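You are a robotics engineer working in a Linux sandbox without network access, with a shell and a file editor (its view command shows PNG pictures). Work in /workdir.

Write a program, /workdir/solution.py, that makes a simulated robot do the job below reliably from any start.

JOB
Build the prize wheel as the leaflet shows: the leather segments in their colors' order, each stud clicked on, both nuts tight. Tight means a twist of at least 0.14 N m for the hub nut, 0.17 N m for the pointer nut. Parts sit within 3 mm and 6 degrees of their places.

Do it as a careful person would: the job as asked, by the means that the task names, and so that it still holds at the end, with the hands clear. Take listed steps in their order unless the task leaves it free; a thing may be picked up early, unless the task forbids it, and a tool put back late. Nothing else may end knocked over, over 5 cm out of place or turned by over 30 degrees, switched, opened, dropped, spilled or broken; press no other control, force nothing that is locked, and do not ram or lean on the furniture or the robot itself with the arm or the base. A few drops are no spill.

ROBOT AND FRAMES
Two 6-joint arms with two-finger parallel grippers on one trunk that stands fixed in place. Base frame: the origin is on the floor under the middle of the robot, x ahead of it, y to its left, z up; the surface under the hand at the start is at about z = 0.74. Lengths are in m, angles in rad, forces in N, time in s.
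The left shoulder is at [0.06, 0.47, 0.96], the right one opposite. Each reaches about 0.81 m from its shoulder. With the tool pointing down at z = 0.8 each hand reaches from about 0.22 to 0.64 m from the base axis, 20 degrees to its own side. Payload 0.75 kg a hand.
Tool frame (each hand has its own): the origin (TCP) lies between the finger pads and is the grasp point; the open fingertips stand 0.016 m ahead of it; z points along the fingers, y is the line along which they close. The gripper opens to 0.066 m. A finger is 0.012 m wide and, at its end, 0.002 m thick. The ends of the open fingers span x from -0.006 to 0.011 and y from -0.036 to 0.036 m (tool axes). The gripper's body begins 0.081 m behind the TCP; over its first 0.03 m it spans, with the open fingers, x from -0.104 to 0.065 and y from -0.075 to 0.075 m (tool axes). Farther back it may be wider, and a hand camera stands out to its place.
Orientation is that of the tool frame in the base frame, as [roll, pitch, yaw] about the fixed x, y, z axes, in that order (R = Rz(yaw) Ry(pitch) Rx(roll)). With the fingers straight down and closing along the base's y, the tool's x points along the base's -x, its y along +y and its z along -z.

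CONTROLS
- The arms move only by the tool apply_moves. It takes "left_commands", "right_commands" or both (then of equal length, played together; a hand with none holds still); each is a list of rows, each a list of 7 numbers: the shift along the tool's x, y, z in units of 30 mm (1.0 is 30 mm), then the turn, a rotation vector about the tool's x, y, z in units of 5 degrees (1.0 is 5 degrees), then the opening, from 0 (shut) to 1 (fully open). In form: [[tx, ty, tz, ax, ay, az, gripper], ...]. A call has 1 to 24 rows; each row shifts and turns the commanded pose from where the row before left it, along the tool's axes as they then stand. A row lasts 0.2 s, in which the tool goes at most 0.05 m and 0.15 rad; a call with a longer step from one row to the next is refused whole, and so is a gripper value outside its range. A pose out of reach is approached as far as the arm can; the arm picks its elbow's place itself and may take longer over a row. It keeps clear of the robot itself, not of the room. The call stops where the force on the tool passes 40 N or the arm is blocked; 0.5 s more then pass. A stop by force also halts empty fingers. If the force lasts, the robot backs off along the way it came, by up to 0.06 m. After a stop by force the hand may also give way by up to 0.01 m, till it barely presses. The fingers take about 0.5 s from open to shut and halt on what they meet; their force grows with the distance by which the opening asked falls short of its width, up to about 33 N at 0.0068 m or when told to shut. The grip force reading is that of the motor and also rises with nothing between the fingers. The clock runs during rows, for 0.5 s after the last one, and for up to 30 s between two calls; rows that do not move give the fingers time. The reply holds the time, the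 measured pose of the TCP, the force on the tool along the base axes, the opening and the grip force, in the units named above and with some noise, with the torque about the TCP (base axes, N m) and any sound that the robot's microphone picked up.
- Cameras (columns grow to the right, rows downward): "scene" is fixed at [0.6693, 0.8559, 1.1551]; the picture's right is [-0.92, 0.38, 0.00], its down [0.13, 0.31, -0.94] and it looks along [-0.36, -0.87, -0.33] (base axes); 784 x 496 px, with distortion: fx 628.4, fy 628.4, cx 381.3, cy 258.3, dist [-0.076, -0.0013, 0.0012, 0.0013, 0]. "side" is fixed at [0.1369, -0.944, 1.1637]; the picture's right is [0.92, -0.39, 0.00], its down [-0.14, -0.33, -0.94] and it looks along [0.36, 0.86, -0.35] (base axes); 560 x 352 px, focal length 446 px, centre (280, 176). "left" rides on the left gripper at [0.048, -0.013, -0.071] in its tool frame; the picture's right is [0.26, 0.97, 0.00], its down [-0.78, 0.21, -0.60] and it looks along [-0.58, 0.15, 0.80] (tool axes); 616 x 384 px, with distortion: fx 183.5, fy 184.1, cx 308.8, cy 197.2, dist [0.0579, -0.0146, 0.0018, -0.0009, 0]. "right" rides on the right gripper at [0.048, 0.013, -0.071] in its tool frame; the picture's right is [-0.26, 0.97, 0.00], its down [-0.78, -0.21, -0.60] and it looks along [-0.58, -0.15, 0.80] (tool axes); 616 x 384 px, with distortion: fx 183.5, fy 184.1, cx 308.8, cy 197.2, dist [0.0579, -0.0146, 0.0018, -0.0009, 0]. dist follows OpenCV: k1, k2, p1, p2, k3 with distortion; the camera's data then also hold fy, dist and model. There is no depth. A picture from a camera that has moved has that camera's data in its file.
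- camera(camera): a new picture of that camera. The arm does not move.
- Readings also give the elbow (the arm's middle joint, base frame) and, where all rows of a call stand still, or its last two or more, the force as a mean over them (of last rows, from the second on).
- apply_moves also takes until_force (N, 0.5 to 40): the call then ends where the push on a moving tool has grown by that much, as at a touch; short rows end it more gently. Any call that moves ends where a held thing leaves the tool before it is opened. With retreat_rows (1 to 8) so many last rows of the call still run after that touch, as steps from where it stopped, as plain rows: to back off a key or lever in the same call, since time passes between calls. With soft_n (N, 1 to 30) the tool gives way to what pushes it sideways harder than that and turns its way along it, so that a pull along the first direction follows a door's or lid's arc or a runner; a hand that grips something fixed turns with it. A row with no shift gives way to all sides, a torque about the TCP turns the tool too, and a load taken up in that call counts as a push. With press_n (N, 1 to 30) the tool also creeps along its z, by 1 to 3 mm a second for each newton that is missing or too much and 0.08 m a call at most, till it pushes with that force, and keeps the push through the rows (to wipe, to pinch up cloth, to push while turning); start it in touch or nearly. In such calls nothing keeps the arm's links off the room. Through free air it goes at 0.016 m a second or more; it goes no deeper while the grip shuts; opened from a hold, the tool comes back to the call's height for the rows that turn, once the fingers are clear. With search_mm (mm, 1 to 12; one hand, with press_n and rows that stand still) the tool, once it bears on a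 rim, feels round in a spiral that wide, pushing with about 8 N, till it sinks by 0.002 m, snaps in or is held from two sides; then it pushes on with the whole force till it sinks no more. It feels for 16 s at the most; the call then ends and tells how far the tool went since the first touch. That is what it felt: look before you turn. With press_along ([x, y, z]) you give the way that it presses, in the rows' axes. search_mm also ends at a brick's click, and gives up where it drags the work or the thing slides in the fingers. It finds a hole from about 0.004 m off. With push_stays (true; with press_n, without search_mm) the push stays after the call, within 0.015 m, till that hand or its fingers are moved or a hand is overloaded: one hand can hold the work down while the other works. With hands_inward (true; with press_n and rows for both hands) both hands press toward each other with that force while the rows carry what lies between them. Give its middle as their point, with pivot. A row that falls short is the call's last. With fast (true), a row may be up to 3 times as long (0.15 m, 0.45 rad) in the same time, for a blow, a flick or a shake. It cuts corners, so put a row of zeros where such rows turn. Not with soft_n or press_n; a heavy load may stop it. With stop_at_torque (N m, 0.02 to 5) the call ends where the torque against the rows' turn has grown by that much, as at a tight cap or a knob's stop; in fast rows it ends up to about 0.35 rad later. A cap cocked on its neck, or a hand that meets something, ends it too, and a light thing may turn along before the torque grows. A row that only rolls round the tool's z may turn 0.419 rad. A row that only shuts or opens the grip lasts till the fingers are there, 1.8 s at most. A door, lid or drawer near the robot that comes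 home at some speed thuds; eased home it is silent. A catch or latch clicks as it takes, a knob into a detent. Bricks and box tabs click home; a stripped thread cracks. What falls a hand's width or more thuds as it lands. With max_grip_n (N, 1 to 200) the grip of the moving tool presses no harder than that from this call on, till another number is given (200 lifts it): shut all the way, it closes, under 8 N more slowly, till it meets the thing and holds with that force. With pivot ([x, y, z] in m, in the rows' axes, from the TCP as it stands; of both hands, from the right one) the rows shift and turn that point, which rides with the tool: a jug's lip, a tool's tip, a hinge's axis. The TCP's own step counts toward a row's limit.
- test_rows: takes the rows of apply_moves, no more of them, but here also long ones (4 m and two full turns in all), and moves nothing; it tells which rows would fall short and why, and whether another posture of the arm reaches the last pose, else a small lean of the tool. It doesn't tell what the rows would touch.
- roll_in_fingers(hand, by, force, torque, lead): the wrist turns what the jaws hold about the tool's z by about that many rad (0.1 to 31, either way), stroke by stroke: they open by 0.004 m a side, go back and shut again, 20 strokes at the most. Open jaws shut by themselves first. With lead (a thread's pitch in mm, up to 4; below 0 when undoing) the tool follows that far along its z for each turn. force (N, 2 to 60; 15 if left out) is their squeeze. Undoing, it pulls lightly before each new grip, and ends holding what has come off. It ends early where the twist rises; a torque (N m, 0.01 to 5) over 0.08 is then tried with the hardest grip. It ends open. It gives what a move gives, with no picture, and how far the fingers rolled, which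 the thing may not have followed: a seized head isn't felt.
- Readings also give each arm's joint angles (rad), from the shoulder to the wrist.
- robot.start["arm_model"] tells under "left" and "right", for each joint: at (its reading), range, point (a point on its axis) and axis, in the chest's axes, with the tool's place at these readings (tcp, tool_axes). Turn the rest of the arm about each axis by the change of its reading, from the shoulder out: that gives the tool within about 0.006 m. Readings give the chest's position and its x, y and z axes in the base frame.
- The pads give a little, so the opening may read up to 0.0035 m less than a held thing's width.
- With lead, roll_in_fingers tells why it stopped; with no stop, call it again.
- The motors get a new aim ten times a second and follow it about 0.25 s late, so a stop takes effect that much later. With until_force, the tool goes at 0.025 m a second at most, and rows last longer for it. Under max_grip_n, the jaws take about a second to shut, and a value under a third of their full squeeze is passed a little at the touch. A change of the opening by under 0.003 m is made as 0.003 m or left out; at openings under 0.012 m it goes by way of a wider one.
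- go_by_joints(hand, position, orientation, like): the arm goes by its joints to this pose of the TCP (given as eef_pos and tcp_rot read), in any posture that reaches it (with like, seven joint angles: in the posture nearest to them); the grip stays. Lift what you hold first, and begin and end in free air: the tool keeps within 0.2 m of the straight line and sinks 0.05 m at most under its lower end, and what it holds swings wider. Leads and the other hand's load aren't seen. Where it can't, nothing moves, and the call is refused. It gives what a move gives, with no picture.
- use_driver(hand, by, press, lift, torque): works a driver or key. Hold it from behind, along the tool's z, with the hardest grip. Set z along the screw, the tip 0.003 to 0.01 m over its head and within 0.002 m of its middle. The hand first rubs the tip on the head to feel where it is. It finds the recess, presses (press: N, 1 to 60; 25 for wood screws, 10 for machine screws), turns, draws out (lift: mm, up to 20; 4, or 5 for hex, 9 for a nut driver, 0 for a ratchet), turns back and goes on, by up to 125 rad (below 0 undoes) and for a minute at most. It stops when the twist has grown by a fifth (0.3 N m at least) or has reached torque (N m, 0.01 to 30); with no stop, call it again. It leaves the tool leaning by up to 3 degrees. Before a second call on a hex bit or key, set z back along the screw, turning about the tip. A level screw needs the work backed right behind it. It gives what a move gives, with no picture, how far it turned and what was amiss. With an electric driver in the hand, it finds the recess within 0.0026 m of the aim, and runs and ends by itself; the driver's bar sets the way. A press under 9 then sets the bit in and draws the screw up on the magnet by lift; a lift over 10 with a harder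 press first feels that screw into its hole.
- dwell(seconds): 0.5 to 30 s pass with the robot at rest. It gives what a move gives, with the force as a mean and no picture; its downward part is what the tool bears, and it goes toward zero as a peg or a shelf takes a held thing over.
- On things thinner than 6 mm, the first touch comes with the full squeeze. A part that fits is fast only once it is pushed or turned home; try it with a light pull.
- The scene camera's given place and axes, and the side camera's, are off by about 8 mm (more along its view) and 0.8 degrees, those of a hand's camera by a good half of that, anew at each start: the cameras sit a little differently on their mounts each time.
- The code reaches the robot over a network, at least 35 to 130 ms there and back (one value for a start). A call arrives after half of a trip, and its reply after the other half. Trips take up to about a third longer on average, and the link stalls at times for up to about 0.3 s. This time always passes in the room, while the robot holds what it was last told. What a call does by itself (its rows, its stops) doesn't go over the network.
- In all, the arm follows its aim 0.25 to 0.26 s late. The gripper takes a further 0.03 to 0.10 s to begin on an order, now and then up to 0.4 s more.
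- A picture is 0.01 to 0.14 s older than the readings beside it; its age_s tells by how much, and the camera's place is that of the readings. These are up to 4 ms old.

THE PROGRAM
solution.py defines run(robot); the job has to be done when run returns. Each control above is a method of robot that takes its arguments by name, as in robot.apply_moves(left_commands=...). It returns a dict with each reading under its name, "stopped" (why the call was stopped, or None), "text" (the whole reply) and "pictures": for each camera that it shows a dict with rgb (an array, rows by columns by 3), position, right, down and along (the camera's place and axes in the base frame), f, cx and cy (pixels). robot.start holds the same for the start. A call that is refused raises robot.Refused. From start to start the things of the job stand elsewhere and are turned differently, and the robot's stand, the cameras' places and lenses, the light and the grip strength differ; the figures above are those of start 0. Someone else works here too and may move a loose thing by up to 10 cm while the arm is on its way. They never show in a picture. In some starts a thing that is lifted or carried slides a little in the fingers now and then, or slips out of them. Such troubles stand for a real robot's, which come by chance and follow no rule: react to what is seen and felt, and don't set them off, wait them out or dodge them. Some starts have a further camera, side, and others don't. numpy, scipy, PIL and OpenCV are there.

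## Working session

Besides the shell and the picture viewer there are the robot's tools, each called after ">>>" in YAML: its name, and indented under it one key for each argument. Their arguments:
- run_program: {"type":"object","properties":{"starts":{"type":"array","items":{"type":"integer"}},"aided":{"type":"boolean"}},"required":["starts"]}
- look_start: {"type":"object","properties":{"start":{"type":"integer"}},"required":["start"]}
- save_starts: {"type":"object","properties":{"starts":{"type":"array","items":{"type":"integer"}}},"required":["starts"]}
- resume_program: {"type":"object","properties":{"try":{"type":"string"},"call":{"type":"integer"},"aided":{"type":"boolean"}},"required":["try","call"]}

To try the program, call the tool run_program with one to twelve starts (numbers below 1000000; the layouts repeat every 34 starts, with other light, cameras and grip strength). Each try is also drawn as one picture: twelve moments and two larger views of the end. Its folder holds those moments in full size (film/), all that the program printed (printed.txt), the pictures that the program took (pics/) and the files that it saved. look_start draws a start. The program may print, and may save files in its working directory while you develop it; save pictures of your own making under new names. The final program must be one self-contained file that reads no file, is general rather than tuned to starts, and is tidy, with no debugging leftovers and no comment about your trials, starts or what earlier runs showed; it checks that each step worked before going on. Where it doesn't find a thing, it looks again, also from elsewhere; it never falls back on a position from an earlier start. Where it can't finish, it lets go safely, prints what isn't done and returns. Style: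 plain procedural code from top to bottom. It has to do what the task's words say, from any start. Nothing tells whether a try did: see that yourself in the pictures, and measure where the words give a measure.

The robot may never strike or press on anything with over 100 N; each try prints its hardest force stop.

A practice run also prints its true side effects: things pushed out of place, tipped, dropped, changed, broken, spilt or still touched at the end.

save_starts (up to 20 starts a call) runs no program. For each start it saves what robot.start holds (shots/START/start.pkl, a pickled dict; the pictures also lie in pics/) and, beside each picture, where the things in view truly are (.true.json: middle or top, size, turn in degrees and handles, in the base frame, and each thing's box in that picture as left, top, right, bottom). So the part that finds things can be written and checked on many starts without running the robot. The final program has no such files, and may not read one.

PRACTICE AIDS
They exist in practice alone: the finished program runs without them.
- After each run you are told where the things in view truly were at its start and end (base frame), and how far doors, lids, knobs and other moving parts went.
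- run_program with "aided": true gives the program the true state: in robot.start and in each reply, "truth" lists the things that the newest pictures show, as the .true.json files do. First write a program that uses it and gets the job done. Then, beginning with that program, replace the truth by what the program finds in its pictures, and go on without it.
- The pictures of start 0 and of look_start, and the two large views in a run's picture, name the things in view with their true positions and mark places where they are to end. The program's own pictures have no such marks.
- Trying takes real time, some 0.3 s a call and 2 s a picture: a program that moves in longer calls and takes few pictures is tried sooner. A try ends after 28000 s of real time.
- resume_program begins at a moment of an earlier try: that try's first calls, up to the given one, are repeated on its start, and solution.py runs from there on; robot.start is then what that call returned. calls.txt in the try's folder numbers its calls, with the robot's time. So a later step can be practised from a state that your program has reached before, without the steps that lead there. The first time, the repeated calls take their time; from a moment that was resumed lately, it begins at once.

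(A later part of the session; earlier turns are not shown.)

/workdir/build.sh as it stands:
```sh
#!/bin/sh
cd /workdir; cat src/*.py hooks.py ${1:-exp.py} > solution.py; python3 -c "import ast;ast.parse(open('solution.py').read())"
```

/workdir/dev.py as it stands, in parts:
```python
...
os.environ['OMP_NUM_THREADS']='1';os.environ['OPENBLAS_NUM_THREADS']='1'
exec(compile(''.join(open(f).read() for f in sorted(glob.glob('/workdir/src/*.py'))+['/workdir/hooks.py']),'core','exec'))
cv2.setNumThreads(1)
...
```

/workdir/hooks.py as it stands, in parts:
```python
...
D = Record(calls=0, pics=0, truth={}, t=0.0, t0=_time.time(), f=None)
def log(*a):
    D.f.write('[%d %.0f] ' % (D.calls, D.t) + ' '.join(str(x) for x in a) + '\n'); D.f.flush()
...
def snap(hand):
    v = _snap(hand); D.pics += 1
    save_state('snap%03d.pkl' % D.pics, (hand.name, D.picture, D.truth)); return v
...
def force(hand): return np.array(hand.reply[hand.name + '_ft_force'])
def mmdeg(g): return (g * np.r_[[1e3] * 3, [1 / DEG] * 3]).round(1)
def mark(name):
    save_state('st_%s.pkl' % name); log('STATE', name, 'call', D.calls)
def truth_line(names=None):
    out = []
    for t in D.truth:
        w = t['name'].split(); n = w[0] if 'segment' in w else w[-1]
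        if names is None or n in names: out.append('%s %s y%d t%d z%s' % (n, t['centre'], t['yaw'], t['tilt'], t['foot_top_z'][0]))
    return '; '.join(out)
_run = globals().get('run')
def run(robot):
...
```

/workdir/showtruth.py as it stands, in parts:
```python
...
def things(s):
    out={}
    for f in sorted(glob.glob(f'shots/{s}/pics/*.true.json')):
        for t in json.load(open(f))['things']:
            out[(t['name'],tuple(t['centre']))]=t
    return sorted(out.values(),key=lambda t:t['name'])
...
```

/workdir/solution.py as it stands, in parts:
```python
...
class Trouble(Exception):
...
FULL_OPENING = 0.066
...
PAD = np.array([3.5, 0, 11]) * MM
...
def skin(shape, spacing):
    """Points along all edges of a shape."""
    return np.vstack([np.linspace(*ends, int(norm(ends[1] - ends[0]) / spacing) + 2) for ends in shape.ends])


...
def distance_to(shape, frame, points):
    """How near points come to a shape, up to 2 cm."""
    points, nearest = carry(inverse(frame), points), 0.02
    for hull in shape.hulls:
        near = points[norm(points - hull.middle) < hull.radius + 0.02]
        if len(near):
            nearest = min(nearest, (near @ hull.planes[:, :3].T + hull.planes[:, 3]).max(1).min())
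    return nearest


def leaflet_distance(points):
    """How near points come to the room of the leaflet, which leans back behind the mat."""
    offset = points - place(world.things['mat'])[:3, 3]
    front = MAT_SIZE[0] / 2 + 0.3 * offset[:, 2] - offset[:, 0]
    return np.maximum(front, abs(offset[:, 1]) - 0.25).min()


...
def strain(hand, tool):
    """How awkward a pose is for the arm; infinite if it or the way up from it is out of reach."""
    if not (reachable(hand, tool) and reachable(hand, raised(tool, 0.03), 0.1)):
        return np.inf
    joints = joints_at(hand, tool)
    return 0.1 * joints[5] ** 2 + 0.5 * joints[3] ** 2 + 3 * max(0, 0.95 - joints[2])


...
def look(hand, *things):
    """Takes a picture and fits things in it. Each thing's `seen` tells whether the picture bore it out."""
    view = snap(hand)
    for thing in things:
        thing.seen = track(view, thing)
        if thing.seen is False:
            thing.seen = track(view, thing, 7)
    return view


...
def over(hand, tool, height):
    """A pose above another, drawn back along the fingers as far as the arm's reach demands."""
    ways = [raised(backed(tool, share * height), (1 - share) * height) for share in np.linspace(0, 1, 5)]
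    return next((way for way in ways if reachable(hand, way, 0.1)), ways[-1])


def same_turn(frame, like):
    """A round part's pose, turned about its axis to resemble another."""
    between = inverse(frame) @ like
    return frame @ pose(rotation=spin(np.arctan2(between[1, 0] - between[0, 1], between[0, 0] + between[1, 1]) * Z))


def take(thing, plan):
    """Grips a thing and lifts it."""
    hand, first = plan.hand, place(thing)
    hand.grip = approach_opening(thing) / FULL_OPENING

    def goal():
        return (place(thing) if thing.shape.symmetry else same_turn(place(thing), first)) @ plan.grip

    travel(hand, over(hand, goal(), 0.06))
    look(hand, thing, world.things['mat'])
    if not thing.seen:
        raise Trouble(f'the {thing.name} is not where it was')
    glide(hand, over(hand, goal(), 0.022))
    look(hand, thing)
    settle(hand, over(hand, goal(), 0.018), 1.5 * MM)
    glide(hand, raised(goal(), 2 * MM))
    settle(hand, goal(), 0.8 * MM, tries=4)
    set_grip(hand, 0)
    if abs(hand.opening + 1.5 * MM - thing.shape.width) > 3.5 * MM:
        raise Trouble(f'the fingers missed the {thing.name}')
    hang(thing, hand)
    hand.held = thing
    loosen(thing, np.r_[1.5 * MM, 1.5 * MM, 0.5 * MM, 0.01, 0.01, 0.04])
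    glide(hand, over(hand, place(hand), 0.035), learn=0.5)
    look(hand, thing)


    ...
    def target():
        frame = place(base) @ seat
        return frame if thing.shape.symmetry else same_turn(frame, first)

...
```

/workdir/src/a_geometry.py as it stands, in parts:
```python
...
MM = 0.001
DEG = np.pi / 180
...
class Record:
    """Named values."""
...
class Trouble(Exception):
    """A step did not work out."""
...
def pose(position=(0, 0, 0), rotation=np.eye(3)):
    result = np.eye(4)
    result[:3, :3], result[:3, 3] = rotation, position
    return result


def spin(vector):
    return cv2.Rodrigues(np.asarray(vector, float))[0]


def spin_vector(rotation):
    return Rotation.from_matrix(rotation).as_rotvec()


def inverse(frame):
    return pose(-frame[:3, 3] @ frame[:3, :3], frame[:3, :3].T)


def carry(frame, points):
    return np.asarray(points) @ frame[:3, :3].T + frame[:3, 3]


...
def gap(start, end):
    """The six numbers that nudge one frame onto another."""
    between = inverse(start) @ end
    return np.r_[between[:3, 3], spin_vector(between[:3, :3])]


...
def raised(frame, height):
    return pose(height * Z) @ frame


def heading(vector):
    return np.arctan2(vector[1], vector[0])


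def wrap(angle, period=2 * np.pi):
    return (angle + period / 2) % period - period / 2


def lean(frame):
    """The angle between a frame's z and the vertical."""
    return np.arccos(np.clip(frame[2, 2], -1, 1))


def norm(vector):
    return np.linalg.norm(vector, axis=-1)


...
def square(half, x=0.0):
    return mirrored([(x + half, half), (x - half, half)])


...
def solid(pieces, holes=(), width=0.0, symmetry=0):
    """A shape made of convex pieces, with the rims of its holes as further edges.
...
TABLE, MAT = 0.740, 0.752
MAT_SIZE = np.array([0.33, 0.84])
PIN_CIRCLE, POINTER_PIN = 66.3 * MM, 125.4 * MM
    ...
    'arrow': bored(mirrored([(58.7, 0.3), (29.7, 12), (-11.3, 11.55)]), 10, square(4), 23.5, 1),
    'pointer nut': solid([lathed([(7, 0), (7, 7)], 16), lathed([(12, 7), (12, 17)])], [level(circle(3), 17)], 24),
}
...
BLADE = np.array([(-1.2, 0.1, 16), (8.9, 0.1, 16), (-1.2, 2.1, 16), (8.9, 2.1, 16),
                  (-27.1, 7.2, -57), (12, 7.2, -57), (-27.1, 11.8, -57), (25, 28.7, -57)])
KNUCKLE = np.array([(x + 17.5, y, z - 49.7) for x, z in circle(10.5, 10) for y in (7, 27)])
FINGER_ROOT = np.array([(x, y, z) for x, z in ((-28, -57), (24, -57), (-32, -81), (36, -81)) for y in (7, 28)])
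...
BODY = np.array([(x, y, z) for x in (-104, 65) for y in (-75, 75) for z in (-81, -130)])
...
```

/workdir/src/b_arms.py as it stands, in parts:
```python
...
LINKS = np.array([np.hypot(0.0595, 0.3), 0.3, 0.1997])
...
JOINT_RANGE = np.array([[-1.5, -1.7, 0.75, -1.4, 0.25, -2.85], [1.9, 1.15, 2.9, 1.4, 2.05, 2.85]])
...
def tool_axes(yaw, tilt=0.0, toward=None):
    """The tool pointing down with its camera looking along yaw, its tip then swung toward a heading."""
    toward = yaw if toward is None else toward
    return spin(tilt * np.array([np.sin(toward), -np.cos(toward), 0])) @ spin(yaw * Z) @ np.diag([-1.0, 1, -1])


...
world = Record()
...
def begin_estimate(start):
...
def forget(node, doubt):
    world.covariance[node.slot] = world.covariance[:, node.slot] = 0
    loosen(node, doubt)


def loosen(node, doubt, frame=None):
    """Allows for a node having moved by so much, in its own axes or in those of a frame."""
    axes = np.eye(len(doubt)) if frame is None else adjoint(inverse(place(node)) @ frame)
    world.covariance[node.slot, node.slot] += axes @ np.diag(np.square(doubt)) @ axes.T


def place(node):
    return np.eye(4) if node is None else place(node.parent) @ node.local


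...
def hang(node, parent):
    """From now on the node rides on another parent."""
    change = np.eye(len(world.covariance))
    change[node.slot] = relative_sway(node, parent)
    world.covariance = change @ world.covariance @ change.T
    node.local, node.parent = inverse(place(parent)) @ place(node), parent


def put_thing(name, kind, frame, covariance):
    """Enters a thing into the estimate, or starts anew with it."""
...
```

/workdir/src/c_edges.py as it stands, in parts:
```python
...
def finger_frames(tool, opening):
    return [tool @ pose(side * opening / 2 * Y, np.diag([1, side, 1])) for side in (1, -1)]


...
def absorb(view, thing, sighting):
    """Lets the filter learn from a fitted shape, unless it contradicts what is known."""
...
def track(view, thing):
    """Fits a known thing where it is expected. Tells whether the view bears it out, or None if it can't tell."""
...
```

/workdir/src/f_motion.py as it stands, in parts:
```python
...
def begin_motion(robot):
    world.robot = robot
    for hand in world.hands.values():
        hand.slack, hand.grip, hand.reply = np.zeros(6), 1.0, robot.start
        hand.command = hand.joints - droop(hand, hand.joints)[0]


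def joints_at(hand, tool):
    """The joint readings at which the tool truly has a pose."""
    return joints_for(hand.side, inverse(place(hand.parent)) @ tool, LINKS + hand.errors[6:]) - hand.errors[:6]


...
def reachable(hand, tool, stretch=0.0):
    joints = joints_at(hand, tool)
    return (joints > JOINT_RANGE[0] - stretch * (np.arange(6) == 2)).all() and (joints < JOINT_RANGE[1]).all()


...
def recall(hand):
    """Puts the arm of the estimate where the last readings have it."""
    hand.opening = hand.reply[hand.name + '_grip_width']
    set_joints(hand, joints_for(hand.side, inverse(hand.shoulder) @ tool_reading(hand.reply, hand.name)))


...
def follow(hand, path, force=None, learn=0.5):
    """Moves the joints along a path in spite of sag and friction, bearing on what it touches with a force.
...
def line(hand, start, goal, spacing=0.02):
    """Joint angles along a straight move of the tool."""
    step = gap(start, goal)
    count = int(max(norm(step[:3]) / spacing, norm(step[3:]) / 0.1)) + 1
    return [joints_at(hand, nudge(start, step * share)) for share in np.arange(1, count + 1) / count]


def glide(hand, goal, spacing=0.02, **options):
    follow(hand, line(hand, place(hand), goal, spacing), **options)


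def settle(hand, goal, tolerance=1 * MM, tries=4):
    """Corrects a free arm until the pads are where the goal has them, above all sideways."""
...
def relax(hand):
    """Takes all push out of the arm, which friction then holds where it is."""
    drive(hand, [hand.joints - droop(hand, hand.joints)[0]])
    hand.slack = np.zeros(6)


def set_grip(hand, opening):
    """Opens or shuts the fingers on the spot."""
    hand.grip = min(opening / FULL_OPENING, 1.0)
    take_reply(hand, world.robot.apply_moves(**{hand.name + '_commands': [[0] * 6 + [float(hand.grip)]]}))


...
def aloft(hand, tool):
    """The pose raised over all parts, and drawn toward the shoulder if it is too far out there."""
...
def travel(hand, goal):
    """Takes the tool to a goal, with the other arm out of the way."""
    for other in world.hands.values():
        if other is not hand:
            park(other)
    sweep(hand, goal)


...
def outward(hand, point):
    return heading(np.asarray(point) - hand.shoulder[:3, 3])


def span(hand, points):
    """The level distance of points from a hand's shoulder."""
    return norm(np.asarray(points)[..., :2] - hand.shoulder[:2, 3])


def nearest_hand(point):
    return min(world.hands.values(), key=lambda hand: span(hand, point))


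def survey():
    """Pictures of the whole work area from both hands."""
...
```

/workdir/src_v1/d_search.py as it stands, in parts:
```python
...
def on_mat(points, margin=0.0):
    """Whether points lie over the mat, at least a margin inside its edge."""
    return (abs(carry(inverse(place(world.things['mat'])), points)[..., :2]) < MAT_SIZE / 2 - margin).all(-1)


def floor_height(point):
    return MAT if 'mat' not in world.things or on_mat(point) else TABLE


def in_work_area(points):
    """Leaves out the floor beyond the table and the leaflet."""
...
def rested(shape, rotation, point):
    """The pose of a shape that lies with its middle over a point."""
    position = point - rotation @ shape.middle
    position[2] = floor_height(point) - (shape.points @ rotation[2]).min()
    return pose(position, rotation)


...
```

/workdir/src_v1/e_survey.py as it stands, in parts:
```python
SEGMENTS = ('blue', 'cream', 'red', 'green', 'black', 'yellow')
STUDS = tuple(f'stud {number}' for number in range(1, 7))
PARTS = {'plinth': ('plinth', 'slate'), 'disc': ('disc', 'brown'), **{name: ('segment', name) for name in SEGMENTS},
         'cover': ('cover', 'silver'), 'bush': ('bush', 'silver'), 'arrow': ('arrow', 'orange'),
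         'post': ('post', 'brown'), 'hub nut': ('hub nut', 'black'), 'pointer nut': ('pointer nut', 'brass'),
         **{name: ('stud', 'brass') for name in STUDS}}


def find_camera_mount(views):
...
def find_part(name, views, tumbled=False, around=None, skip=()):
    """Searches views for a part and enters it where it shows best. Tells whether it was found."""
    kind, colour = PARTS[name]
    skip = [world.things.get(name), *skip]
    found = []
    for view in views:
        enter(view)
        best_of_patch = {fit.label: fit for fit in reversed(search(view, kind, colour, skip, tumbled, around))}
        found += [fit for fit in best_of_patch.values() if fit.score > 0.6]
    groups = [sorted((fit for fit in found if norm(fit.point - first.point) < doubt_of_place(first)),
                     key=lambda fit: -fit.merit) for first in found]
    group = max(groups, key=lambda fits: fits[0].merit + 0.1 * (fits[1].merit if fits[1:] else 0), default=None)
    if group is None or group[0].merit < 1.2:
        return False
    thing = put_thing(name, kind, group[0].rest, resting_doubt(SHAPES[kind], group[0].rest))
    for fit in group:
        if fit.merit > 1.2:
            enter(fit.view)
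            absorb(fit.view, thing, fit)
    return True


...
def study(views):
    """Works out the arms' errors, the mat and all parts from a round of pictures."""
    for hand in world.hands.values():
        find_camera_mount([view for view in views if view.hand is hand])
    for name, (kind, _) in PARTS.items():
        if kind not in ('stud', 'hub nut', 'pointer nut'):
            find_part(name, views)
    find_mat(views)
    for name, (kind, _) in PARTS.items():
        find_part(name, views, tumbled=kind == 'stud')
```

```bash
cd /workdir; cat > src/g_plan.py <<'E'


# ---------------------------------------------------------------- choosing grips and places

# Where the pads take each kind of part (mm), and the tool's yaws that fit it (degrees; None for any).
GRIPS = {'plinth': ((0, 0, 36), None), 'bush': ((0, 0, 8), None), 'disc': ((0, 0, 22), None),
         'segment': ((-3.3, 0, 7), (90, 270)), 'stud': ((0, 0, 6.5), None), 'cover': ((0, 0, 8), None),
         'hub nut': ((0, 0, 12), None), 'post': ((0, 0, 36), (0, 90, 180, 270)), 'arrow': ((10, 0, 6.2), (0, 180)),
         'pointer nut': ((0, 0, 11), None)}
FINGERTIP = BLADE[:2] * [MM, 0, MM]
EASY_SPAN = 0.55
CELL = 4 * MM


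def skin(shape, spacing):
    """Points along all edges of a shape."""
    return np.vstack([np.linspace(*ends, int(norm(ends[1] - ends[0]) / spacing) + 2) for ends in shape.ends])


BARE_FINGER, BARE_BODY = solid([BLADE, KNUCKLE, FINGER_ROOT]), solid([BODY])
FINGER_SKIN, BODY_SKIN = skin(BARE_FINGER, 4 * MM), skin(BARE_BODY, 10 * MM)


def distance_to(shape, frame, points):
    """How near points come to a shape, up to 2 cm."""
    points, nearest = carry(inverse(frame), points), 0.02
    for hull in shape.hulls:
        near = points[norm(points - hull.middle) < hull.radius + 0.02]
        if len(near):
            nearest = min(nearest, (near @ hull.planes[:, :3].T + hull.planes[:, 3]).max(1).min())
    return nearest


def leaflet_distance(points):
    """How near points come to the room of the leaflet, which leans back behind the mat."""
    offset = points - place(world.things['mat'])[:3, 3]
    front = MAT_SIZE[0] / 2 + 0.3 * offset[:, 2] - offset[:, 0]
    return np.maximum(front, abs(offset[:, 1]) - 0.25).min()


def room(tool, opening, skip=None):
    """The least distance of the gripper from things. The floor counts as 4 mm lower than it is."""
    pieces = [(BARE_FINGER, frame, FINGER_SKIN) for frame in finger_frames(tool, opening)]
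    pieces.append((BARE_BODY, tool, BODY_SKIN))
    points = np.vstack([carry(frame, spots) for _, frame, spots in pieces])
    nearest = min(points[:, 2].min() - TABLE + 4 * MM, leaflet_distance(points))
    for thing in world.things.values():
        frame = place(thing)
        if thing.kind == 'mat':
            nearest = min(nearest, distance_to(thing.shape, raised(frame, -4 * MM), points))
        elif thing is not skip and norm((frame - tool)[:2, 3]) < thing.shape.radius + 0.22:
            corners = carry(frame, thing.shape.points)
            nearest = min(nearest, distance_to(thing.shape, frame, points),
                          *(distance_to(shape, piece, corners) for shape, piece, _ in pieces))
    return nearest


def crowding(tool, opening, skip=None, turn=0.0):
    """How cramped the gripper is, with the wheel turned by an angle; infinite if it touches."""
    disc = world.things['disc']
    present, disc.local = disc.local, turned(disc.local, turn)
    free = room(tool, opening, skip)
    disc.local = present
    return np.inf if free < 1 * MM else max(0.0, 5 - free / MM) * 0.4


def strain(hand, tool):
    """How awkward a pose is for the arm; infinite if it or the way up from it is out of reach."""
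    joints = joints_at(hand, tool)
    if (joints < JOINT_RANGE[0]).any() or (joints > JOINT_RANGE[1] - 0.1).any() or joints[5] < JOINT_RANGE[0, 5] + 0.1:
        return np.inf
    if not reachable(hand, raised(tool, 0.03), 0.1):
        return np.inf
    return 0.1 * joints[5] ** 2 + 0.5 * joints[3] ** 2 + 3 * max(0, 0.95 - joints[2])


def option(frame, cost=0.0, turn=0.0):
    """A pose to choose, with its cost and the turn of the wheel that it needs."""
    return Record(frame=frame, cost=cost, turn=turn)


def cheapest(hand, options, opening, skip, limit):
    """The tool pose with the lowest cost under a limit, counting strain and crowding."""
    best = None
    rated = [option(choice.frame, choice.cost + strain(hand, choice.frame), choice.turn)
             for choice in options if choice.cost < limit]
    for choice in sorted(rated, key=lambda choice: choice.cost):
        if choice.cost >= limit:
            break
        choice.cost += crowding(choice.frame, opening, skip, choice.turn)
        if choice.cost < limit:
            best, limit = choice, choice.cost
    return best


def pads_at(point, axes, floor):
    """The tool with its pads at a point, or as much higher as keeps its tips off a floor."""
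    tips = (FINGERTIP - PAD) @ axes[2] + point[2]
    return pose(point - axes @ PAD + max(0, floor + 2 * MM - tips.min()) * Z, axes)


def tips_on(point, axes):
    """The tool with its fingertips resting on a point."""
    return pose(point - axes @ FINGERTIP.mean(0) + np.ptp(FINGERTIP @ axes[2]) / 2 * Z, axes)


def approach_opening(thing):
    return min(thing.shape.width + 14 * MM, FULL_OPENING)


def release_opening(thing):
    return thing.shape.width + 8 * MM


def plan_move(thing, places, most_tilt=45, keep_turn=False):
    """The best hand and grip with which an upright thing gets to one of some places, or None."""
    point, yaws = np.array(GRIPS[thing.kind][0]) * MM, GRIPS[thing.kind][1] or range(0, 360, 20)
    groups = [[yaw] for yaw in yaws] if keep_turn or thing.shape.symmetry == 1 else [yaws]
    tilts = sorted(range(-most_tilt, most_tilt + 1, 5), key=abs)
    best, limit = None, np.inf
    for tilt, hand, group in itertools.product(tilts, world.hands.values(), groups):
        grips = [pads_at(point, tool_axes(yaw * DEG, tilt * DEG), 0) for yaw in group]
        starts = [option(place(thing) @ grip, max(tilt / 15, -tilt / 20)) for grip in grips]
        start = cheapest(hand, starts, approach_opening(thing), None, limit)
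        if start:
            ends = [option(end.frame @ grip, start.cost + end.cost, end.turn) for end in places for grip in grips]
            end = cheapest(hand, ends, release_opening(thing), thing, limit)
            if end:
                grip, limit = inverse(place(thing)) @ start.frame, end.cost
                best = Record(hand=hand, grip=grip, target=end.frame @ inverse(grip), turn=end.turn, cost=end.cost,
                              tilt=tilt)
    return best


def clearance(skip):
    """A function that tells how far points on the table are from things."""
    free = np.ones((400, 250), np.uint8)
    for thing in world.things.values():
        if thing.kind != 'mat' and thing not in skip:
            cells = (carry(place(thing), thing.shape.points)[:, :2] + [0, 0.8]) / CELL
            cv2.fillConvexPoly(free, cv2.convexHull(cells.round().astype(np.int32)), 0)
    distances = cv2.distanceTransform(free, cv2.DIST_L2, 5) * CELL

    def at(points):
        cells = np.clip((points[..., :2] + [0, 0.8]) / CELL, 0, [249, 399]).round().astype(int)
        return distances[cells[..., 1], cells[..., 0]]
    return at


def free_places(thing, receiver, giver):
    """Places on the mat where one hand can leave a thing upright for another."""
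    radius = norm((thing.shape.points - thing.shape.middle)[:, :2]).max()
    points = np.array([(x, y, MAT) for x in np.arange(0.28, 0.62, 0.01) for y in np.arange(-0.5, 0.5, 0.01)])
    free = clearance([thing])(points) - radius
    costs = ((0.04 - free).clip(0) / 0.02 + (span(receiver, points) - EASY_SPAN).clip(0) / 0.01
             + (span(giver, points) - EASY_SPAN).clip(0) / 0.05 + norm(points - place(thing)[:3, 3]) / 0.5
             + ~on_mat(points, radius + 0.025) * 0.5)
    costs[(free < 8 * MM) | ~on_mat(points, min(radius + 0.01, 0.04))] = np.inf
    places = []
    while len(places) < 5 and costs.min() < np.inf:
        places.append((points[costs.argmin()], costs.min()))
        costs[norm(points - places[-1][0]) < 0.035] = np.inf
    yaws = np.arange(0, 360, 30) * DEG if thing.shape.symmetry in (1, 4) else [0.0]
    return [option(rested(thing.shape, spin(yaw * Z), point), cost) for point, cost in places for yaw in yaws]


def plan_righting(thing):
    """A grip and a place with which a tumbled part gets as nearly upright as it can, or None."""
    frame = place(thing)
    point = carry(frame, np.array(GRIPS[thing.kind][0]) * MM)
    hand, floor = nearest_hand(point), carry(frame, thing.shape.points)[:, 2].min()
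    lines = [frame[:3, :3] @ spin(yaw * DEG * Z) @ Y for yaw in GRIPS[thing.kind][1] or range(0, 360, 10)]
    flattest = min(abs(across[2]) for across in lines)
    yaws = {round(heading(across) / DEG - 90) for across in lines if abs(across[2]) < flattest + 0.03}
    spots = {tuple(end.frame[:2, 3]): end for end in free_places(thing, hand, hand)}.values()
    choices = []
    for yaw, first, last in itertools.product(yaws, range(-45, 46, 5), range(-45, 46, 5)):
        tool = pads_at(point, tool_axes(yaw * DEG, first * DEG), floor)
        left = np.arccos(np.clip(tool_axes(0, last * DEG)[2] @ tool[:3, :3].T @ frame[:3, 2], -1, 1)) / DEG
        if left < lean(frame) / DEG - 15:
            choices.append((max(0, left - 12) / 6 + (first ** 2 + last ** 2) / 1500, yaw, first, last, tool))
    best, limit, starts = None, np.inf, {}
    for cost, yaw, first, last, tool in sorted(choices, key=lambda choice: choice[0]):
        if (yaw, first) not in starts:
            starts[yaw, first] = cheapest(hand, [option(tool)], approach_opening(thing), None, limit - cost)
        if starts[yaw, first]:
            grip = inverse(frame) @ tool
            ends = [option(set_on_floor(thing, grip, pose(end.frame[:3, 3], tool_axes(way * DEG, last * DEG))),
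                           cost + starts[yaw, first].cost + end.cost)
                    for end in spots for way in range(0, 360, 30) if cost + end.cost < limit]
            end = cheapest(hand, ends, release_opening(thing), thing, limit)
            if end:
                best, limit = Record(hand=hand, grip=grip, target=end.frame @ inverse(grip), cost=end.cost), end.cost
    return best


def set_on_floor(thing, grip, tool):
    """The tool raised or lowered until its tips or the thing in its grip meet the floor."""
    points = np.vstack([carry(tool @ inverse(grip), thing.shape.points), carry(tool, FINGERTIP)])
    return raised(tool, floor_height(tool[:3, 3]) - points[:, 2].min())


def plan_dial(turn):
    """The hand and the poses with which shut fingertips turn the wheel by an angle, or None."""
    disc, best, limit = world.things['disc'], None, np.inf
    shares = np.linspace(0, 1, 2 * int(abs(turn) / 0.25) + 3)
    segments = [thing.local[:3, 3] for thing in world.things.values()
                if thing.kind == 'segment' and thing.parent is disc]
    for tilt, hand, sector, side in itertools.product(range(0, 40, 8), world.hands.values(), range(6), (17, -17)):
        point = spin((60 * sector + side) * DEG * Z) @ [0.078, 0, 7.8 * MM]
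        point[2] += 14 * MM * any(norm(point - segment) < 0.035 for segment in segments)
        points = [carry(turned(place(disc), share * turn), point) for share in shares]
        way = outward(hand, points[len(points) // 2])
        tools = [tips_on(point, tool_axes(way, tilt * DEG)) for point in points]
        cost = tilt / 15 + max(strain(hand, tool) for tool in tools) + hand.name.startswith('l') * 0.1
        for share, tool in zip(shares, tools):
            if cost < limit:
                cost += crowding(raised(tool, 6 * MM), 0, None, share * turn) / len(tools)
        if cost < limit:
            best, limit = Record(hand=hand, tools=tools, opening=0), cost
    return best


def plan_slide(thing):
    """The hand and the poses with which two fingertips slide a flat part to where it is easier to grip, or None."""
    frame, free = place(thing), clearance([thing])
    top = carry(frame, np.array([*GRIPS[thing.kind][0][:2], 0]) * MM + thing.shape.height * Z)
    hand, outline = nearest_hand(top), skin(thing.shape, 0.01)
    way, least = outward(hand, top), min(free(carry(frame, outline)).min(), 6 * MM)
    grips = [pads_at(np.array(GRIPS[thing.kind][0]) * MM, tool_axes(yaw * DEG, tilt * DEG), 0)
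             for yaw in GRIPS[thing.kind][1] or [0, 60, 120] for tilt in (-30, -15, 0, 15, 30)]

    def trouble(frame):
        wrists = np.array([carry(frame @ grip, -LINKS[2] * Z) for grip in grips])
        return max(span(hand, wrists).min(), 0.5) - 2 * min(free(carry(frame, outline)).min(), 0.015)

    choices = []
    for length, bearing, turn in itertools.product((0, 0.02, 0.04, 0.07), range(0, 360, 30), (-35, -20, 0, 20, 35)):
        moves = [pose(top + share * length * spin(bearing * DEG * Z)[:, 0], spin(share * turn * DEG * Z)) @ pose(-top)
                 for share in np.linspace(0, 1, 6)]
        swept = np.array([carry(move @ frame, outline) for move in moves])
        climbs = (on_mat(swept) & (swept[..., 2] < MAT - 3 * MM)).sum(1)
        if free(swept).min() >= least and climbs.max() <= climbs[0] + 2 and in_work_area(swept[-1]).all():
            if on_mat(carry(moves[-1], top), 0.01) or not on_mat(top):
                choices.append((trouble(moves[-1] @ frame) + 0.05 * length, turn, moves))
    for cost, turn, moves in sorted(choices, key=lambda choice: choice[0])[:40]:
        for tilt in range(0, 50, 5):
            tools = [move @ tips_on(top, tool_axes(way - turn * DEG / 2, tilt * DEG)) for move in moves]
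            if cost < trouble(frame) and all(strain(hand, tool) + crowding(tool, 0.014, thing) < 4 for tool in tools):
                return Record(hand=hand, tools=tools, opening=0.014)
    return None


def plan_drag(handle, rate):
    """A move of the plinth by a handle on its spindle. rate tells the cost of places for spindle and pointer pin."""
    plinth = world.things['plinth']
    frame = place(plinth)
    free = clearance([thing for thing in world.things.values() if thing.mounted or thing is plinth])
    outline = carry(frame, skin(solid([plinth.shape.hulls[0].points / MM]), 0.01))
    corners = carry(frame, plinth.shape.hulls[0].points)
    shifts = np.array([(x, y, 0) for x in np.arange(-0.2, 0.1, 0.01) for y in np.arange(-0.3, 0.3, 0.01)] + [0 * Z])
    costs = rate(frame[:3, 3] + shifts, carry(frame, POINTER_PIN * X) + shifts) + norm(shifts) / 0.3
    for shift in shifts[np.argsort(costs)[:np.count_nonzero(costs < costs[-1] - 0.3)]]:
        if (on_mat(corners + shift, -0.01) >= on_mat(corners, -0.01)).all() and all(
                free(outline + share * shift).min() >= min(free(outline).min() - CELL, 0.01 + 0.1 * norm(share * shift))
                for share in np.linspace(0.1, 1, 10)):
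            plan = plan_move(handle, [option(pose(shift) @ place(handle))], 35, keep_turn=True)
            if plan:
                plan.shift = shift
                return plan
    return None
E
python3 - <<'E'
s=open('/workdir/src/a_geometry.py').read()
s=s.replace('''def heading(vector):''','''def turned(frame, angle):
    return frame @ pose(rotation=spin(angle * Z))


def backed(frame, distance):
    return frame @ pose(-distance * Z)


def heading(vector):''')
open('/workdir/src/a_geometry.py','w').write(s)
E
cat > src/h_handling.py <<'E'


# ---------------------------------------------------------------- keeping track of the parts

def middle(thing):
    return carry(place(thing), thing.shape.middle)


def unsettle(thing, amount):
    """Allows for a thing having moved by some millimetres in the ways that are open to it."""
    if thing.parent in world.hands.values():
        loosen(thing, amount * np.array([MM, 0.1 * MM, MM, 0.003, 0.03, 0.003]), place(thing.parent) @ pose(PAD))
    elif thing.mounted and thing.kind == 'disc':
        loosen(thing, amount * MM / PIN_CIRCLE * np.r_[0, 0, 0, 0, 0, 1])
    elif not thing.mounted:
        loosen(thing, amount * np.array([MM, MM, 0.05 * MM, 0.001, 0.001, 0.3 * MM / thing.shape.radius]),
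               pose(middle(thing)))


def look(hand, *things):
    """Takes a picture and fits things in it. Each thing's `seen` tells whether the picture bore it out."""
    view = snap(hand)
    for thing in things:
        thing.seen = track(view, thing)
        if thing.seen is False and thing.kind != 'mat':
            unsettle(thing, 5)
            thing.seen = track(view, thing)
    log('look', *('%s %s %.2f' % (t.name, t.seen, t.score) for t in things))
    return view


def vantage(hand, point, distance, twist=0.0):
    """A free pose of the tool that points at a spot from about that far."""
    way = outward(hand, point)
    choices = itertools.product((0, 0.02, 0.04, 0.07, 0.1, 0.15, 0.2), range(0, 50, 8))
    for extra, tilt in sorted(choices, key=lambda choice: choice[0] + choice[1] * MM):
        tool = backed(pose(point, tool_axes(way + twist, tilt * DEG, way)), distance + extra)
        if strain(hand, tool) < np.inf and room(tool, FULL_OPENING) > 0.012:
            return tool
    raise Trouble('there is no place to look from')


def views_of(point, distance, twists):
    hand = nearest_hand(point)
    hand.grip, views = 1.0, []
    for twist in twists:
        travel(hand, vantage(hand, point, distance, twist * DEG))
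        views.append(snap(hand))
    return views


def locate(name):
    """Makes sure of where and how a loose part lies, looking ever wider for it."""
    thing = world.things.get(name)
    if thing and thing.sure:
        return thing
    tumbled = PARTS[name][0] in TUMBLERS
    for wider in range(3):
        if wider == 1 and thing:
            find_part(name, views_of(last_seen, 0.13, (-70, 70)), tumbled, (last_seen, 0.25))
        elif wider == 2:
            find_part(name, survey(), tumbled)
        if name in world.things:
            thing, last_seen = world.things[name], middle(world.things[name]) * [1, 1, 0] + (MAT + 0.01) * Z
            if find_part(name, views_of(last_seen, 0.035 + thing.shape.radius, (-60, 60)), tumbled, (last_seen, 0.04)):
                log('located', name, middle(thing), 'lean %.0f' % (lean(place(thing)) / DEG), truth_near(thing))
                return thing
        log('not found', name, wider)
    raise Trouble(f'the {name} is not to be found')


# ---------------------------------------------------------------- picking and placing

def over(hand, tool, height):
    """A pose above another, drawn back along the fingers as far as the arm's reach demands."""
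    ways = [raised(backed(tool, share * height), (1 - share) * height) for share in np.linspace(0, 1, 5)]
    return next((way for way in ways if reachable(hand, way, 0.1)), ways[-1])


def same_turn(frame, like):
    """A round part's pose, turned about its axis to resemble another."""
    between = inverse(frame) @ like
    return turned(frame, np.arctan2(between[1, 0] - between[0, 1], between[0, 0] + between[1, 1]))


def grasp(thing, plan):
    """Shuts the fingers on a thing."""
    hand, first = plan.hand, place(thing)
    hand.grip = approach_opening(thing) / FULL_OPENING

    def goal():
        return (place(thing) if thing.shape.symmetry else same_turn(place(thing), first)) @ plan.grip

    travel(hand, over(hand, goal(), 0.06))
    look(hand, thing, world.things['mat'])
    if thing.seen is False:
        thing.sure = False
        raise Trouble(f'the {thing.name} is not where it was')
    glide(hand, over(hand, goal(), 0.024))
    look(hand, thing)
    if thing.seen is False or room(goal(), approach_opening(thing)) < -1 * MM or not reachable(hand, goal(), 0.1):
        thing.sure = thing.seen
        raise Trouble(f'the {thing.name} cannot be gripped as planned')
    settle(hand, over(hand, goal(), 0.02), 1.5 * MM, 2)
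    glide(hand, raised(goal(), 1 * MM), 0.01)
    settle(hand, goal(), 1 * MM, 2)
    log('grasp', thing.name, mmdeg(gap(goal(), place(hand))))
    set_grip(hand, 0)
    if abs(hand.opening + 1.2 * MM - thing.shape.width) > 3 * MM:
        log('opening', hand.opening)
        thing.sure = False
        raise Trouble(f'the fingers missed the {thing.name}')


def take(thing, plan):
    """Grips a thing and lifts it."""
    hand = plan.hand
    grasp(thing, plan)
    hang(thing, hand)
    hand.held, thing.mounted = thing, False
    loosen(thing, np.r_[1 * MM, 1.5 * MM, 0.5 * MM, 0.02, 0.02, 0.04], place(hand) @ pose(PAD))
    glide(hand, over(hand, place(hand), 0.03))
    look(hand, thing)
    log('held', hand.opening, mmdeg(gap(inverse(plan.grip), thing.local)))
    check_hold(hand)


def check_hold(hand):
    if abs(hand.opening + 1.2 * MM - hand.held.shape.width) > 4 * MM:
        raise Trouble(f'the {hand.held.name} has slipped')


def open_and_back_off(hand, thing):
    relax(hand)
    set_grip(hand, release_opening(thing))
    glide(hand, over(hand, place(hand), 0.04))


def put_down(hand, target):
    """Leaves the held thing on the mat."""
    thing = hand.held

    def goal():
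        frame = target if lean(target) > 5 * DEG or thing.shape.symmetry else same_turn(target, place(thing))
        return set_on_floor(thing, inverse(thing.local), frame @ inverse(thing.local))

    travel(hand, over(hand, set_on_floor(thing, inverse(thing.local), target @ inverse(thing.local)), 0.025))
    unsettle(thing, 1)
    look(hand, thing, world.things['mat'])
    check_hold(hand)
    glide(hand, raised(goal(), 3 * MM))
    glide(hand, goal(), force=-1.5 * Z)
    log('put down', mmdeg(gap(goal(), place(hand))))
    hang(thing, None)
    hand.held = None
    open_and_back_off(hand, thing)
    if lean(place(thing)) < 50 * DEG:
        upright = rested(thing.shape, same_turn(np.eye(4), place(thing))[:3, :3], middle(thing))
        put_thing(thing.name, thing.kind, upright, np.diag(np.square([2 * MM, 2 * MM, 0.3 * MM, 0.003, 0.003, 0.05])))
        look(hand, thing)
    thing.sure = lean(target) < 5 * DEG and thing.seen


def stroke(thing, plan, push):
    """Moves a thing by pressing the fingertips on its top."""
    hand, before = plan.hand, place(thing)
    hand.grip = plan.opening / FULL_OPENING
    travel(hand, over(hand, plan.tools[0], 0.035))
    look(hand, thing)
    if thing.seen is False and not thing.mounted:
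        thing.sure = False
        raise Trouble(f'the {thing.name} is not where it was')
    tools = [place(thing) @ inverse(before) @ tool for tool in plan.tools]
    glide(hand, raised(tools[0], 5 * MM))
    glide(hand, tools[0], force=-push * Z)
    start = place(hand)
    follow(hand, [joints_at(hand, tool) for tool in tools[1:] + tools[-1:]], force=-push * Z)
    log('stroke', mmdeg(gap(tools[0], start)), mmdeg(gap(tools[-1], place(hand))))
    end = place(hand)
    relax(hand)
    glide(hand, over(hand, place(hand), 0.04))
    return start, end


def wheel_turn():
    return heading(world.things['disc'].local[:3, 0])


def turn_wheel(goal, tolerance):
    """Dials the wheel to an angle on the plinth."""
    disc = world.things['disc']
    for _ in range(8):
        rest = wrap(goal - wheel_turn())
        log('wheel', rest / DEG)
        if abs(rest) < tolerance:
            return
        step = rest / np.ceil(abs(rest) / (75 * DEG))
        plan = plan_dial(step) or plan_dial(step / 2)
        if plan is None:
            raise Trouble('the wheel is out of reach')
        tips = [carry(inverse(place(disc)) @ tool, FINGERTIP.mean(0)) for tool in stroke(disc, plan, 3.5)]
        disc.local = turned(disc.local, wrap(heading(tips[1]) - heading(tips[0])))
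        unsettle(disc, 3 + 5 * abs(step))
        before = wheel_turn()
        look(plan.hand, disc)
        log('dial error', wrap(wheel_turn() - before) / DEG, truth_line(['disc']))
    raise Trouble('the wheel does not turn as it should')


def slide(thing):
    plan = plan_slide(thing) if thing.kind in ('segment', 'arrow') else None
    if plan is None:
        thing.sure = False
        raise Trouble(f'the {thing.name} is out of reach')
    start, end = stroke(thing, plan, 5)
    thing.local = end @ inverse(start) @ thing.local
    thing.sure = False


def drag_plinth(handle, rate):
    """Slides the plinth over the mat for as long as that improves its place."""
    plinth = world.things['plinth']
    for _ in range(3):
        plan = plan_drag(handle, rate)
        if plan is None:
            return
        hand = plan.hand
        log('DRAG', hand.name, plan.tilt, plan.shift)
        grasp(handle, plan)
        start = place(hand)
        path = line(hand, start, pose(plan.shift) @ start, 0.008)
        follow(hand, path + path[-1:], force=8 * plan.shift / norm(plan.shift) - 3 * Z)
        log('dragged', (place(hand) - start)[:3, 3], force(hand))
        relax(hand)
        plinth.local = pose((carry(place(hand), PAD) - carry(start, PAD)) * [1, 1, 0]) @ plinth.local
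        loosen(plinth, [3 * MM, 3 * MM, 0, 0, 0, 0.03 + 0.6 * norm(plan.shift)])
        unsettle(world.things['disc'], 5)
        open_and_back_off(hand, handle)
        travel(hand, vantage(hand, place(plinth)[:3, 3] + 0.06 * Z, 0.11, 0.0))
        look(hand, plinth, world.things['disc'], world.things['mat'])
        log('plinth', place(plinth)[:3, 3], heading(place(plinth)[:3, 0]) / DEG, truth_line(['plinth', 'disc']))
E
cat > src/i_job.py <<'E'


# ---------------------------------------------------------------- the steps of the leaflet

# For each kind of part: what it sits on, its seat there, and how high over the seat it meets the pin's tip and
# can last be held up by missing the pin (mm).
SEATS = {'bush': ('plinth', (0, 0, 19.6), 66, 60), 'disc': ('plinth', (0, 0, 35.8), 50, 44),
         'segment': ('disc', (66.3, 0, 7.8), 22.2, 22.2), 'stud': ('disc', (66.3, 0, 21.8), 8.2, 8.2),
         'cover': ('plinth', (0, 0, 60), 25.5, 9.7), 'hub nut': ('plinth', (0, 0, 78), 7.5, 7.5),
         'post': ('plinth', (125.4, 0, 19.6), 76.4, 67.7), 'arrow': ('plinth', (125.4, 0, 79.6), 16.4, 7.7),
         'pointer nut': ('plinth', (125.4, 0, 89.6), 6.4, 6.4)}
NUT_TWISTS = {'hub nut': 0.14, 'pointer nut': 0.17}
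PECKS = [(0, 0), (0, 0)] + [(size * np.cos(k * 2.4), size * np.sin(k * 2.4))
                            for k, size in enumerate(np.linspace(1, 2.8, 10) * MM)]


def mounted(kind):
    return [thing for thing in world.things.values() if thing.kind == kind and thing.mounted]


def open_seats(name):
    """The poses on its base that a part may take."""
    kind = PARTS[name][0]
    seat = pose(np.array(SEATS[kind][1]) * MM)
    ring = [turned(np.eye(4), -k * 60 * DEG) @ seat for k in range(6)]
    if kind == 'segment' and name != SEGMENTS[0]:
        first = world.things[SEGMENTS[0]].local
        return [ring[(round(-heading(first[:3, 3]) / (60 * DEG)) + SEGMENTS.index(name)) % 6]]
    if kind in ('segment', 'stud'):
        return [seat for seat in ring if all(norm((seat - other.local)[:2, 3]) > 0.02 for other in mounted(kind))]
    return [turned(seat, np.pi if kind == 'arrow' else 0)]


def seat_options(name):
    """Where a part's seats are, or can be brought by turning the wheel."""
    base = world.things[SEATS[PARTS[name][0]][0]]
    options = [option(place(base) @ seat) for seat in open_seats(name)]
    for turn in np.arange(-180, 180, 15) * DEG if base.kind == 'disc' else ():
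        options += [option(turned(place(base), turn) @ seat, 0.8 + 0.4 * abs(turn), turn) for seat in open_seats(name)
                    if 0 < abs(turn) < (61 if len(open_seats(name)) > 3 else 181) * DEG]
    return options


def fetch(name):
    """Gets a part into a hand with a grip that suits a seat: it is righted, slid or handed on as needed."""
    kind, handed_on, turns = PARTS[name][0], False, 0
    for _ in range(10):
        thing = locate(name)
        if lean(place(thing)) > 30 * DEG:
            plan = plan_righting(thing)
            if plan is None:
                thing.sure = False
                raise Trouble(f'the {name} cannot be set upright')
            log('RIGHT', name, plan.hand.name, plan.cost, lean(plan.target) / DEG)
            take(thing, plan)
            put_down(plan.hand, plan.target)
            continue
        options = seat_options(name)
        plan = plan_move(thing, options, 0 if kind in NUT_TWISTS else 60 if kind == 'disc' else 45)
        if plan and turns and plan.turn:
            plan = plan_move(thing, [choice for choice in options if not choice.turn]) or plan
        log('PLAN', name, plan and (plan.hand.name, plan.tilt, round(plan.turn / DEG), round(plan.cost, 2)))
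        if plan is None or plan.cost > 4 and not handed_on and kind != 'disc':
            receiver = nearest_hand(place(world.things['plinth'])[:3, 3] if SEATS[kind][0] == 'disc'
                                    else options[0].frame[:3, 3])
            if span(receiver, middle(thing)) > EASY_SPAN + 0.01:
                relay = plan_move(thing, free_places(thing, receiver, nearest_hand(middle(thing))))
                if relay and (plan is None or span(receiver, options[0].frame[:3, 3]) < 0.6):
                    log('RELAY', name, relay.hand.name, relay.tilt, relay.cost, relay.target[:3, 3])
                    take(thing, relay)
                    put_down(relay.hand, relay.target)
                    handed_on = True
                    continue
        if plan is None:
            slide(thing)
        elif plan.turn:
            turn_wheel(wheel_turn() + plan.turn, 7 * DEG)
            turns += 1
        else:
            take(thing, plan)
            return plan
    raise Trouble(f'the {name} cannot be picked up')


def stir(hand, tool, radius, push, twist=0.0):
    """Rubs the held part round a level spiral while bearing down."""
    point, path = carry(tool, PAD), []
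    for step, size in enumerate(np.r_[np.linspace(0.4, 1, 12), 0]):
        shift = size * radius * spin(step * 60 * DEG * Z)[:, 0]
        path.append(joints_at(hand, pose(point + shift, spin(size * twist * np.sin(step) * Z)) @ pose(-point) @ tool))
    follow(hand, path, force=-push * Z)


def thread_on(hand, target):
    """Lowers the held part over its pin. Gives its seat on the base."""
    thing = hand.held
    base, (tip, entry) = world.things[SEATS[thing.kind][0]], np.array(SEATS[thing.kind][2:]) * MM
    seat = min(open_seats(thing.name), key=lambda seat: norm((place(base) @ seat - target)[:3, 3]))
    twist = 4 * DEG if thing.kind in ('post', 'arrow') else 0.0

    def home():
        frame = same_turn(place(base) @ seat, target)
        if thing.shape.symmetry in (1, 4):
            turn = heading((inverse(place(base) @ seat) @ frame)[:3, 0])
            frame = turned(frame, -wrap(turn, 2 * np.pi / thing.shape.symmetry))
        return frame

    def goal(height, aside=(0, 0)):
        return pose([*aside, height]) @ home() @ inverse(thing.local)

    def height():
        return (place(thing) - home())[2, 3]

    def inspect():
        look(hand, thing, *[world.things['plinth']] * (base.kind == 'disc'), base)
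        check_hold(hand)
        if not reachable(hand, goal(0), 0.15):
            raise Trouble(f'the {thing.name} has slid in the fingers')

    off = lambda: np.r_[(place(thing) - home())[:3, 3] * 1e3, spin_vector((place(thing) @ inverse(home()))[:3, :3]) / DEG].round(1)
    travel(hand, over(hand, goal(tip), 0.035))
    unsettle(thing, 1.5)
    unsettle(base, 1)
    inspect()
    glide(hand, goal(tip + 0.012))
    for aside in PECKS:
        inspect()
        glide(hand, goal(tip + 0.004, aside), 0.01)
        settle(hand, goal(tip + 0.004, aside), 0.7 * MM, 3)
        log('ready', off())
        glide(hand, goal(entry - 1.5 * MM, aside), 0.004, learn=0)
        log('touch', off())
        if thing.kind in NUT_TWISTS:
            return seat
        glide(hand, goal(entry - 2 * MM, aside), force=-3 * Z)
        log('bear', off(), force(hand))
        for radius in (1.5 * MM, 3 * MM)[:1 + (base.kind != 'disc')]:
            if height() > entry - 3.5 * MM:
                stir(hand, goal(entry - 2 * MM, aside), radius, 3, twist)
                log('stir', off(), force(hand))
        if height() < entry - 3.5 * MM:
            break
        relax(hand)
        glide(hand, goal(tip + 0.012), 0.01)
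        unsettle(thing, 0.7)
        unsettle(base, 1.5 if base.kind == 'disc' else 0.5)
    else:
        raise Trouble(f'the {thing.name} does not find its pin')
    for push in (2, 4, 7):
        glide(hand, goal(0), 0.008, force=-push * Z)
        log('lower', off(), force(hand))
        if height() > 1.5 * MM:
            stir(hand, goal(max(0, height() - 0.005)), 1.5 * MM, push, twist / 2)
            log('stir', off(), force(hand))
        if height() < 1.5 * MM:
            break
    return seat


def click_on(hand):
    """Pushes the held stud home."""
    joints = hand.joints
    start = place(hand)
    for push in (10, 18, 25, 31):
        follow(hand, [joints] * 2, force=-push * Z)
        log('push', push, ((place(hand) - start)[:3, 3] * 1e3).round(1), force(hand))
        if 'click' in hand.reply['text']:
            break
    follow(hand, [joints], force=-1 * Z)


def leave_seated(hand, seat):
    """Lets go of the held part on its seat and checks that it stays there."""
    thing, hand.held = hand.held, None
    base = world.things[SEATS[thing.kind][0]]
    hang(thing, base)
    open_and_back_off(hand, thing)
    thing.local = same_turn(seat, thing.local)
    forget(thing, [1 * MM, 1 * MM, 2 * MM, 0.02, 0.02, 0.05])
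    thing.mounted = True
    unsettle(world.things['disc'], 3 * world.things['disc'].mounted)
    look(hand, *{world.things['plinth']: 0, base: 0, thing: 0})
    log('LEFT', thing.name, mmdeg(gap(same_turn(seat, thing.local), thing.local)), truth_near(thing))
    thing.local = same_turn(seat, thing.local)
    forget(thing, [0.3 * MM, 0.3 * MM, 0.3 * MM, 0.003, 0.003, 0.02])


def recover():
    """Frees both hands after a mishap."""
    for hand in world.hands.values():
        thing = hand.held
        if thing and abs(hand.opening + 1.2 * MM - thing.shape.width) < 4 * MM:
            relax(hand)
            glide(hand, aloft(hand, place(hand)), 0.01)
            places = free_places(thing, hand, hand)
            tools = [option(turned(end.frame, k * 30 * DEG) @ inverse(thing.local), end.cost)
                     for end in places for k in range(12)]
            end = cheapest(hand, tools, release_opening(thing), thing, np.inf)
            if end:
                put_down(hand, end.frame @ thing.local)
        if hand.held:
            hang(thing, None)
            hand.held, thing.sure = None, False
        if hand.grip == 0:
            set_grip(hand, min(hand.opening + 0.01, FULL_OPENING))


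def mount(name):
    for _ in range(5):
        try:
            plan = fetch(name)
            mark(name + '_held')
            seat = thread_on(plan.hand, plan.target)
            if name in STUDS:
                click_on(plan.hand)
            if name in NUT_TWISTS:
                mark(name + '_on')
                raise SystemError('nut')
            leave_seated(plan.hand, seat)
            mark(name)
            return
        except Trouble as trouble:
            log('TROUBLE', trouble)
            recover()
    raise Trouble(f'the {name} could not be mounted')


def near_both_arms(spindle, _):
    return sum((span(hand, spindle) - limit).clip(0) / 0.02 for hand, limit in zip(world.hands.values(), (0.66, 0.62)))


def under_right_arm(spindle, pin):
    right = world.hands['right']
    handover = np.array([0.35, 0, MAT])
    return ((span(right, spindle) - EASY_SPAN + 0.01).clip(0) + (span(right, pin) - EASY_SPAN + 0.005).clip(0)
            + (0.15 - norm(spindle - handover)).clip(0) / 2 + (0.08 - norm(pin - handover)).clip(0) / 2) / 0.01
E
python3 - <<'E'
s=open('/workdir/src/e_survey.py').read()
s=s.replace("""**{name: ('stud', 'brass') for name in STUDS}}
""","""**{name: ('stud', 'brass') for name in STUDS}}
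TUMBLERS = ('stud', 'post', 'hub nut', 'pointer nut')
""")
s=s.replace("""    group = max(groups, key""","""    for hand in world.hands.values():
        recall(hand)
    group = max(groups, key""")
s=s.replace("""            absorb(fit.view, thing, fit)
    return True""","""            absorb(fit.view, thing, fit)
            recall(fit.view.hand)
    return True""")
s=s.replace("""        find_part(name, views, tumbled=kind == 'stud')
""","""        if find_part(name, views, tumbled=kind == 'stud'):
            world.things[name].sure = kind not in ('stud', 'hub nut', 'pointer nut')
""")
open('/workdir/src/e_survey.py','w').write(s)
s=open('/workdir/hooks.py').read()
s=s.replace("_run = globals()","""def truth_near(thing):
    c = [(norm(middle(thing) - t['centre']), t) for t in D.truth if thing.name.split()[0] in t['name'].split() or thing.name == 'plinth']
    if not c: return 'T:none'
    d, t = min(c, key=lambda x: x[0])
    return 'T:far' if d > 0.03 else 'T:%s y%d t%d z%s' % (((t['centre'] - middle(thing)) * 1e3).round(0), t['yaw'], t['tilt'], t['foot_top_z'])
_run = globals()""")
open('/workdir/hooks.py','w').write(s)
E
cat > exp.py <<'E'
def experiment(robot):
    begin_estimate(robot.start); begin_motion(robot); study(survey()); T = world.things; mark('survey')
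    log('missing', [n for n in PARTS if n not in T])
    if span(world.hands['left'], place(T['plinth'])[:3, 3]) > 0.7: drag_plinth(T['plinth'], near_both_arms)
    for name in ('bush', 'disc') + SEGMENTS + STUDS: mount(name)
    drag_plinth(T['disc'], under_right_arm); mark('dragged')
    mount('cover')
    turn_wheel(-heading(T['red'].local[:3, 3]), 2 * DEG); mark('aligned')
    mount('hub nut')
E
./build.sh; cat showtruth.py; cat t3.py; ls runs/008_start35
```

```text
import json,glob,sys
def things(s):
    out={}
    for f in sorted(glob.glob(f'shots/{s}/pics/*.true.json')):
        for t in json.load(open(f))['things']:
            out[(t['name'],tuple(t['centre']))]=t
    return sorted(out.values(),key=lambda t:t['name'])
if __name__=='__main__':
  for s in sys.argv[1:]:
    print('== ',s)
    for t in things(s): print('  ',t['name'],t['centre'],t['size'],t['yaw'],t['tilt'],t['foot_top_z'],{k:v for k,v in t.items() if k not in('name','centre','size','yaw','tilt','foot_top_z','box')} or '')
from dev import *
import time
def go(s):
    begin_estimate(START0);t0=time.time()
    L=[l for l in pickle.load(open(f'runs/008_start{s}/log.pkl','rb')) if l['kind']=='survey'];V=[logview(l) for l in L]
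    study(V)
    print(s,'%.0fs'%(time.time()-t0),len(world.things),[((h.camera.local-h.mount)[:3,3]*1e3).round(1).tolist() for h in world.hands.values()],place(world.things['mat'])[:2,3],truth_err(L[0]['truth']))
    return [scene(V[i],2)[:420,150:1090] for i in (0,1)]
from multiprocessing import Pool
ims=Pool(2).map(go,list(map(int,sys.argv[1:])))
save('v/a.png',grid(sum(ims[:3],[]),2))
calls.txt
film
film.png
log.pkl
pics
printed.txt
solution.py
```

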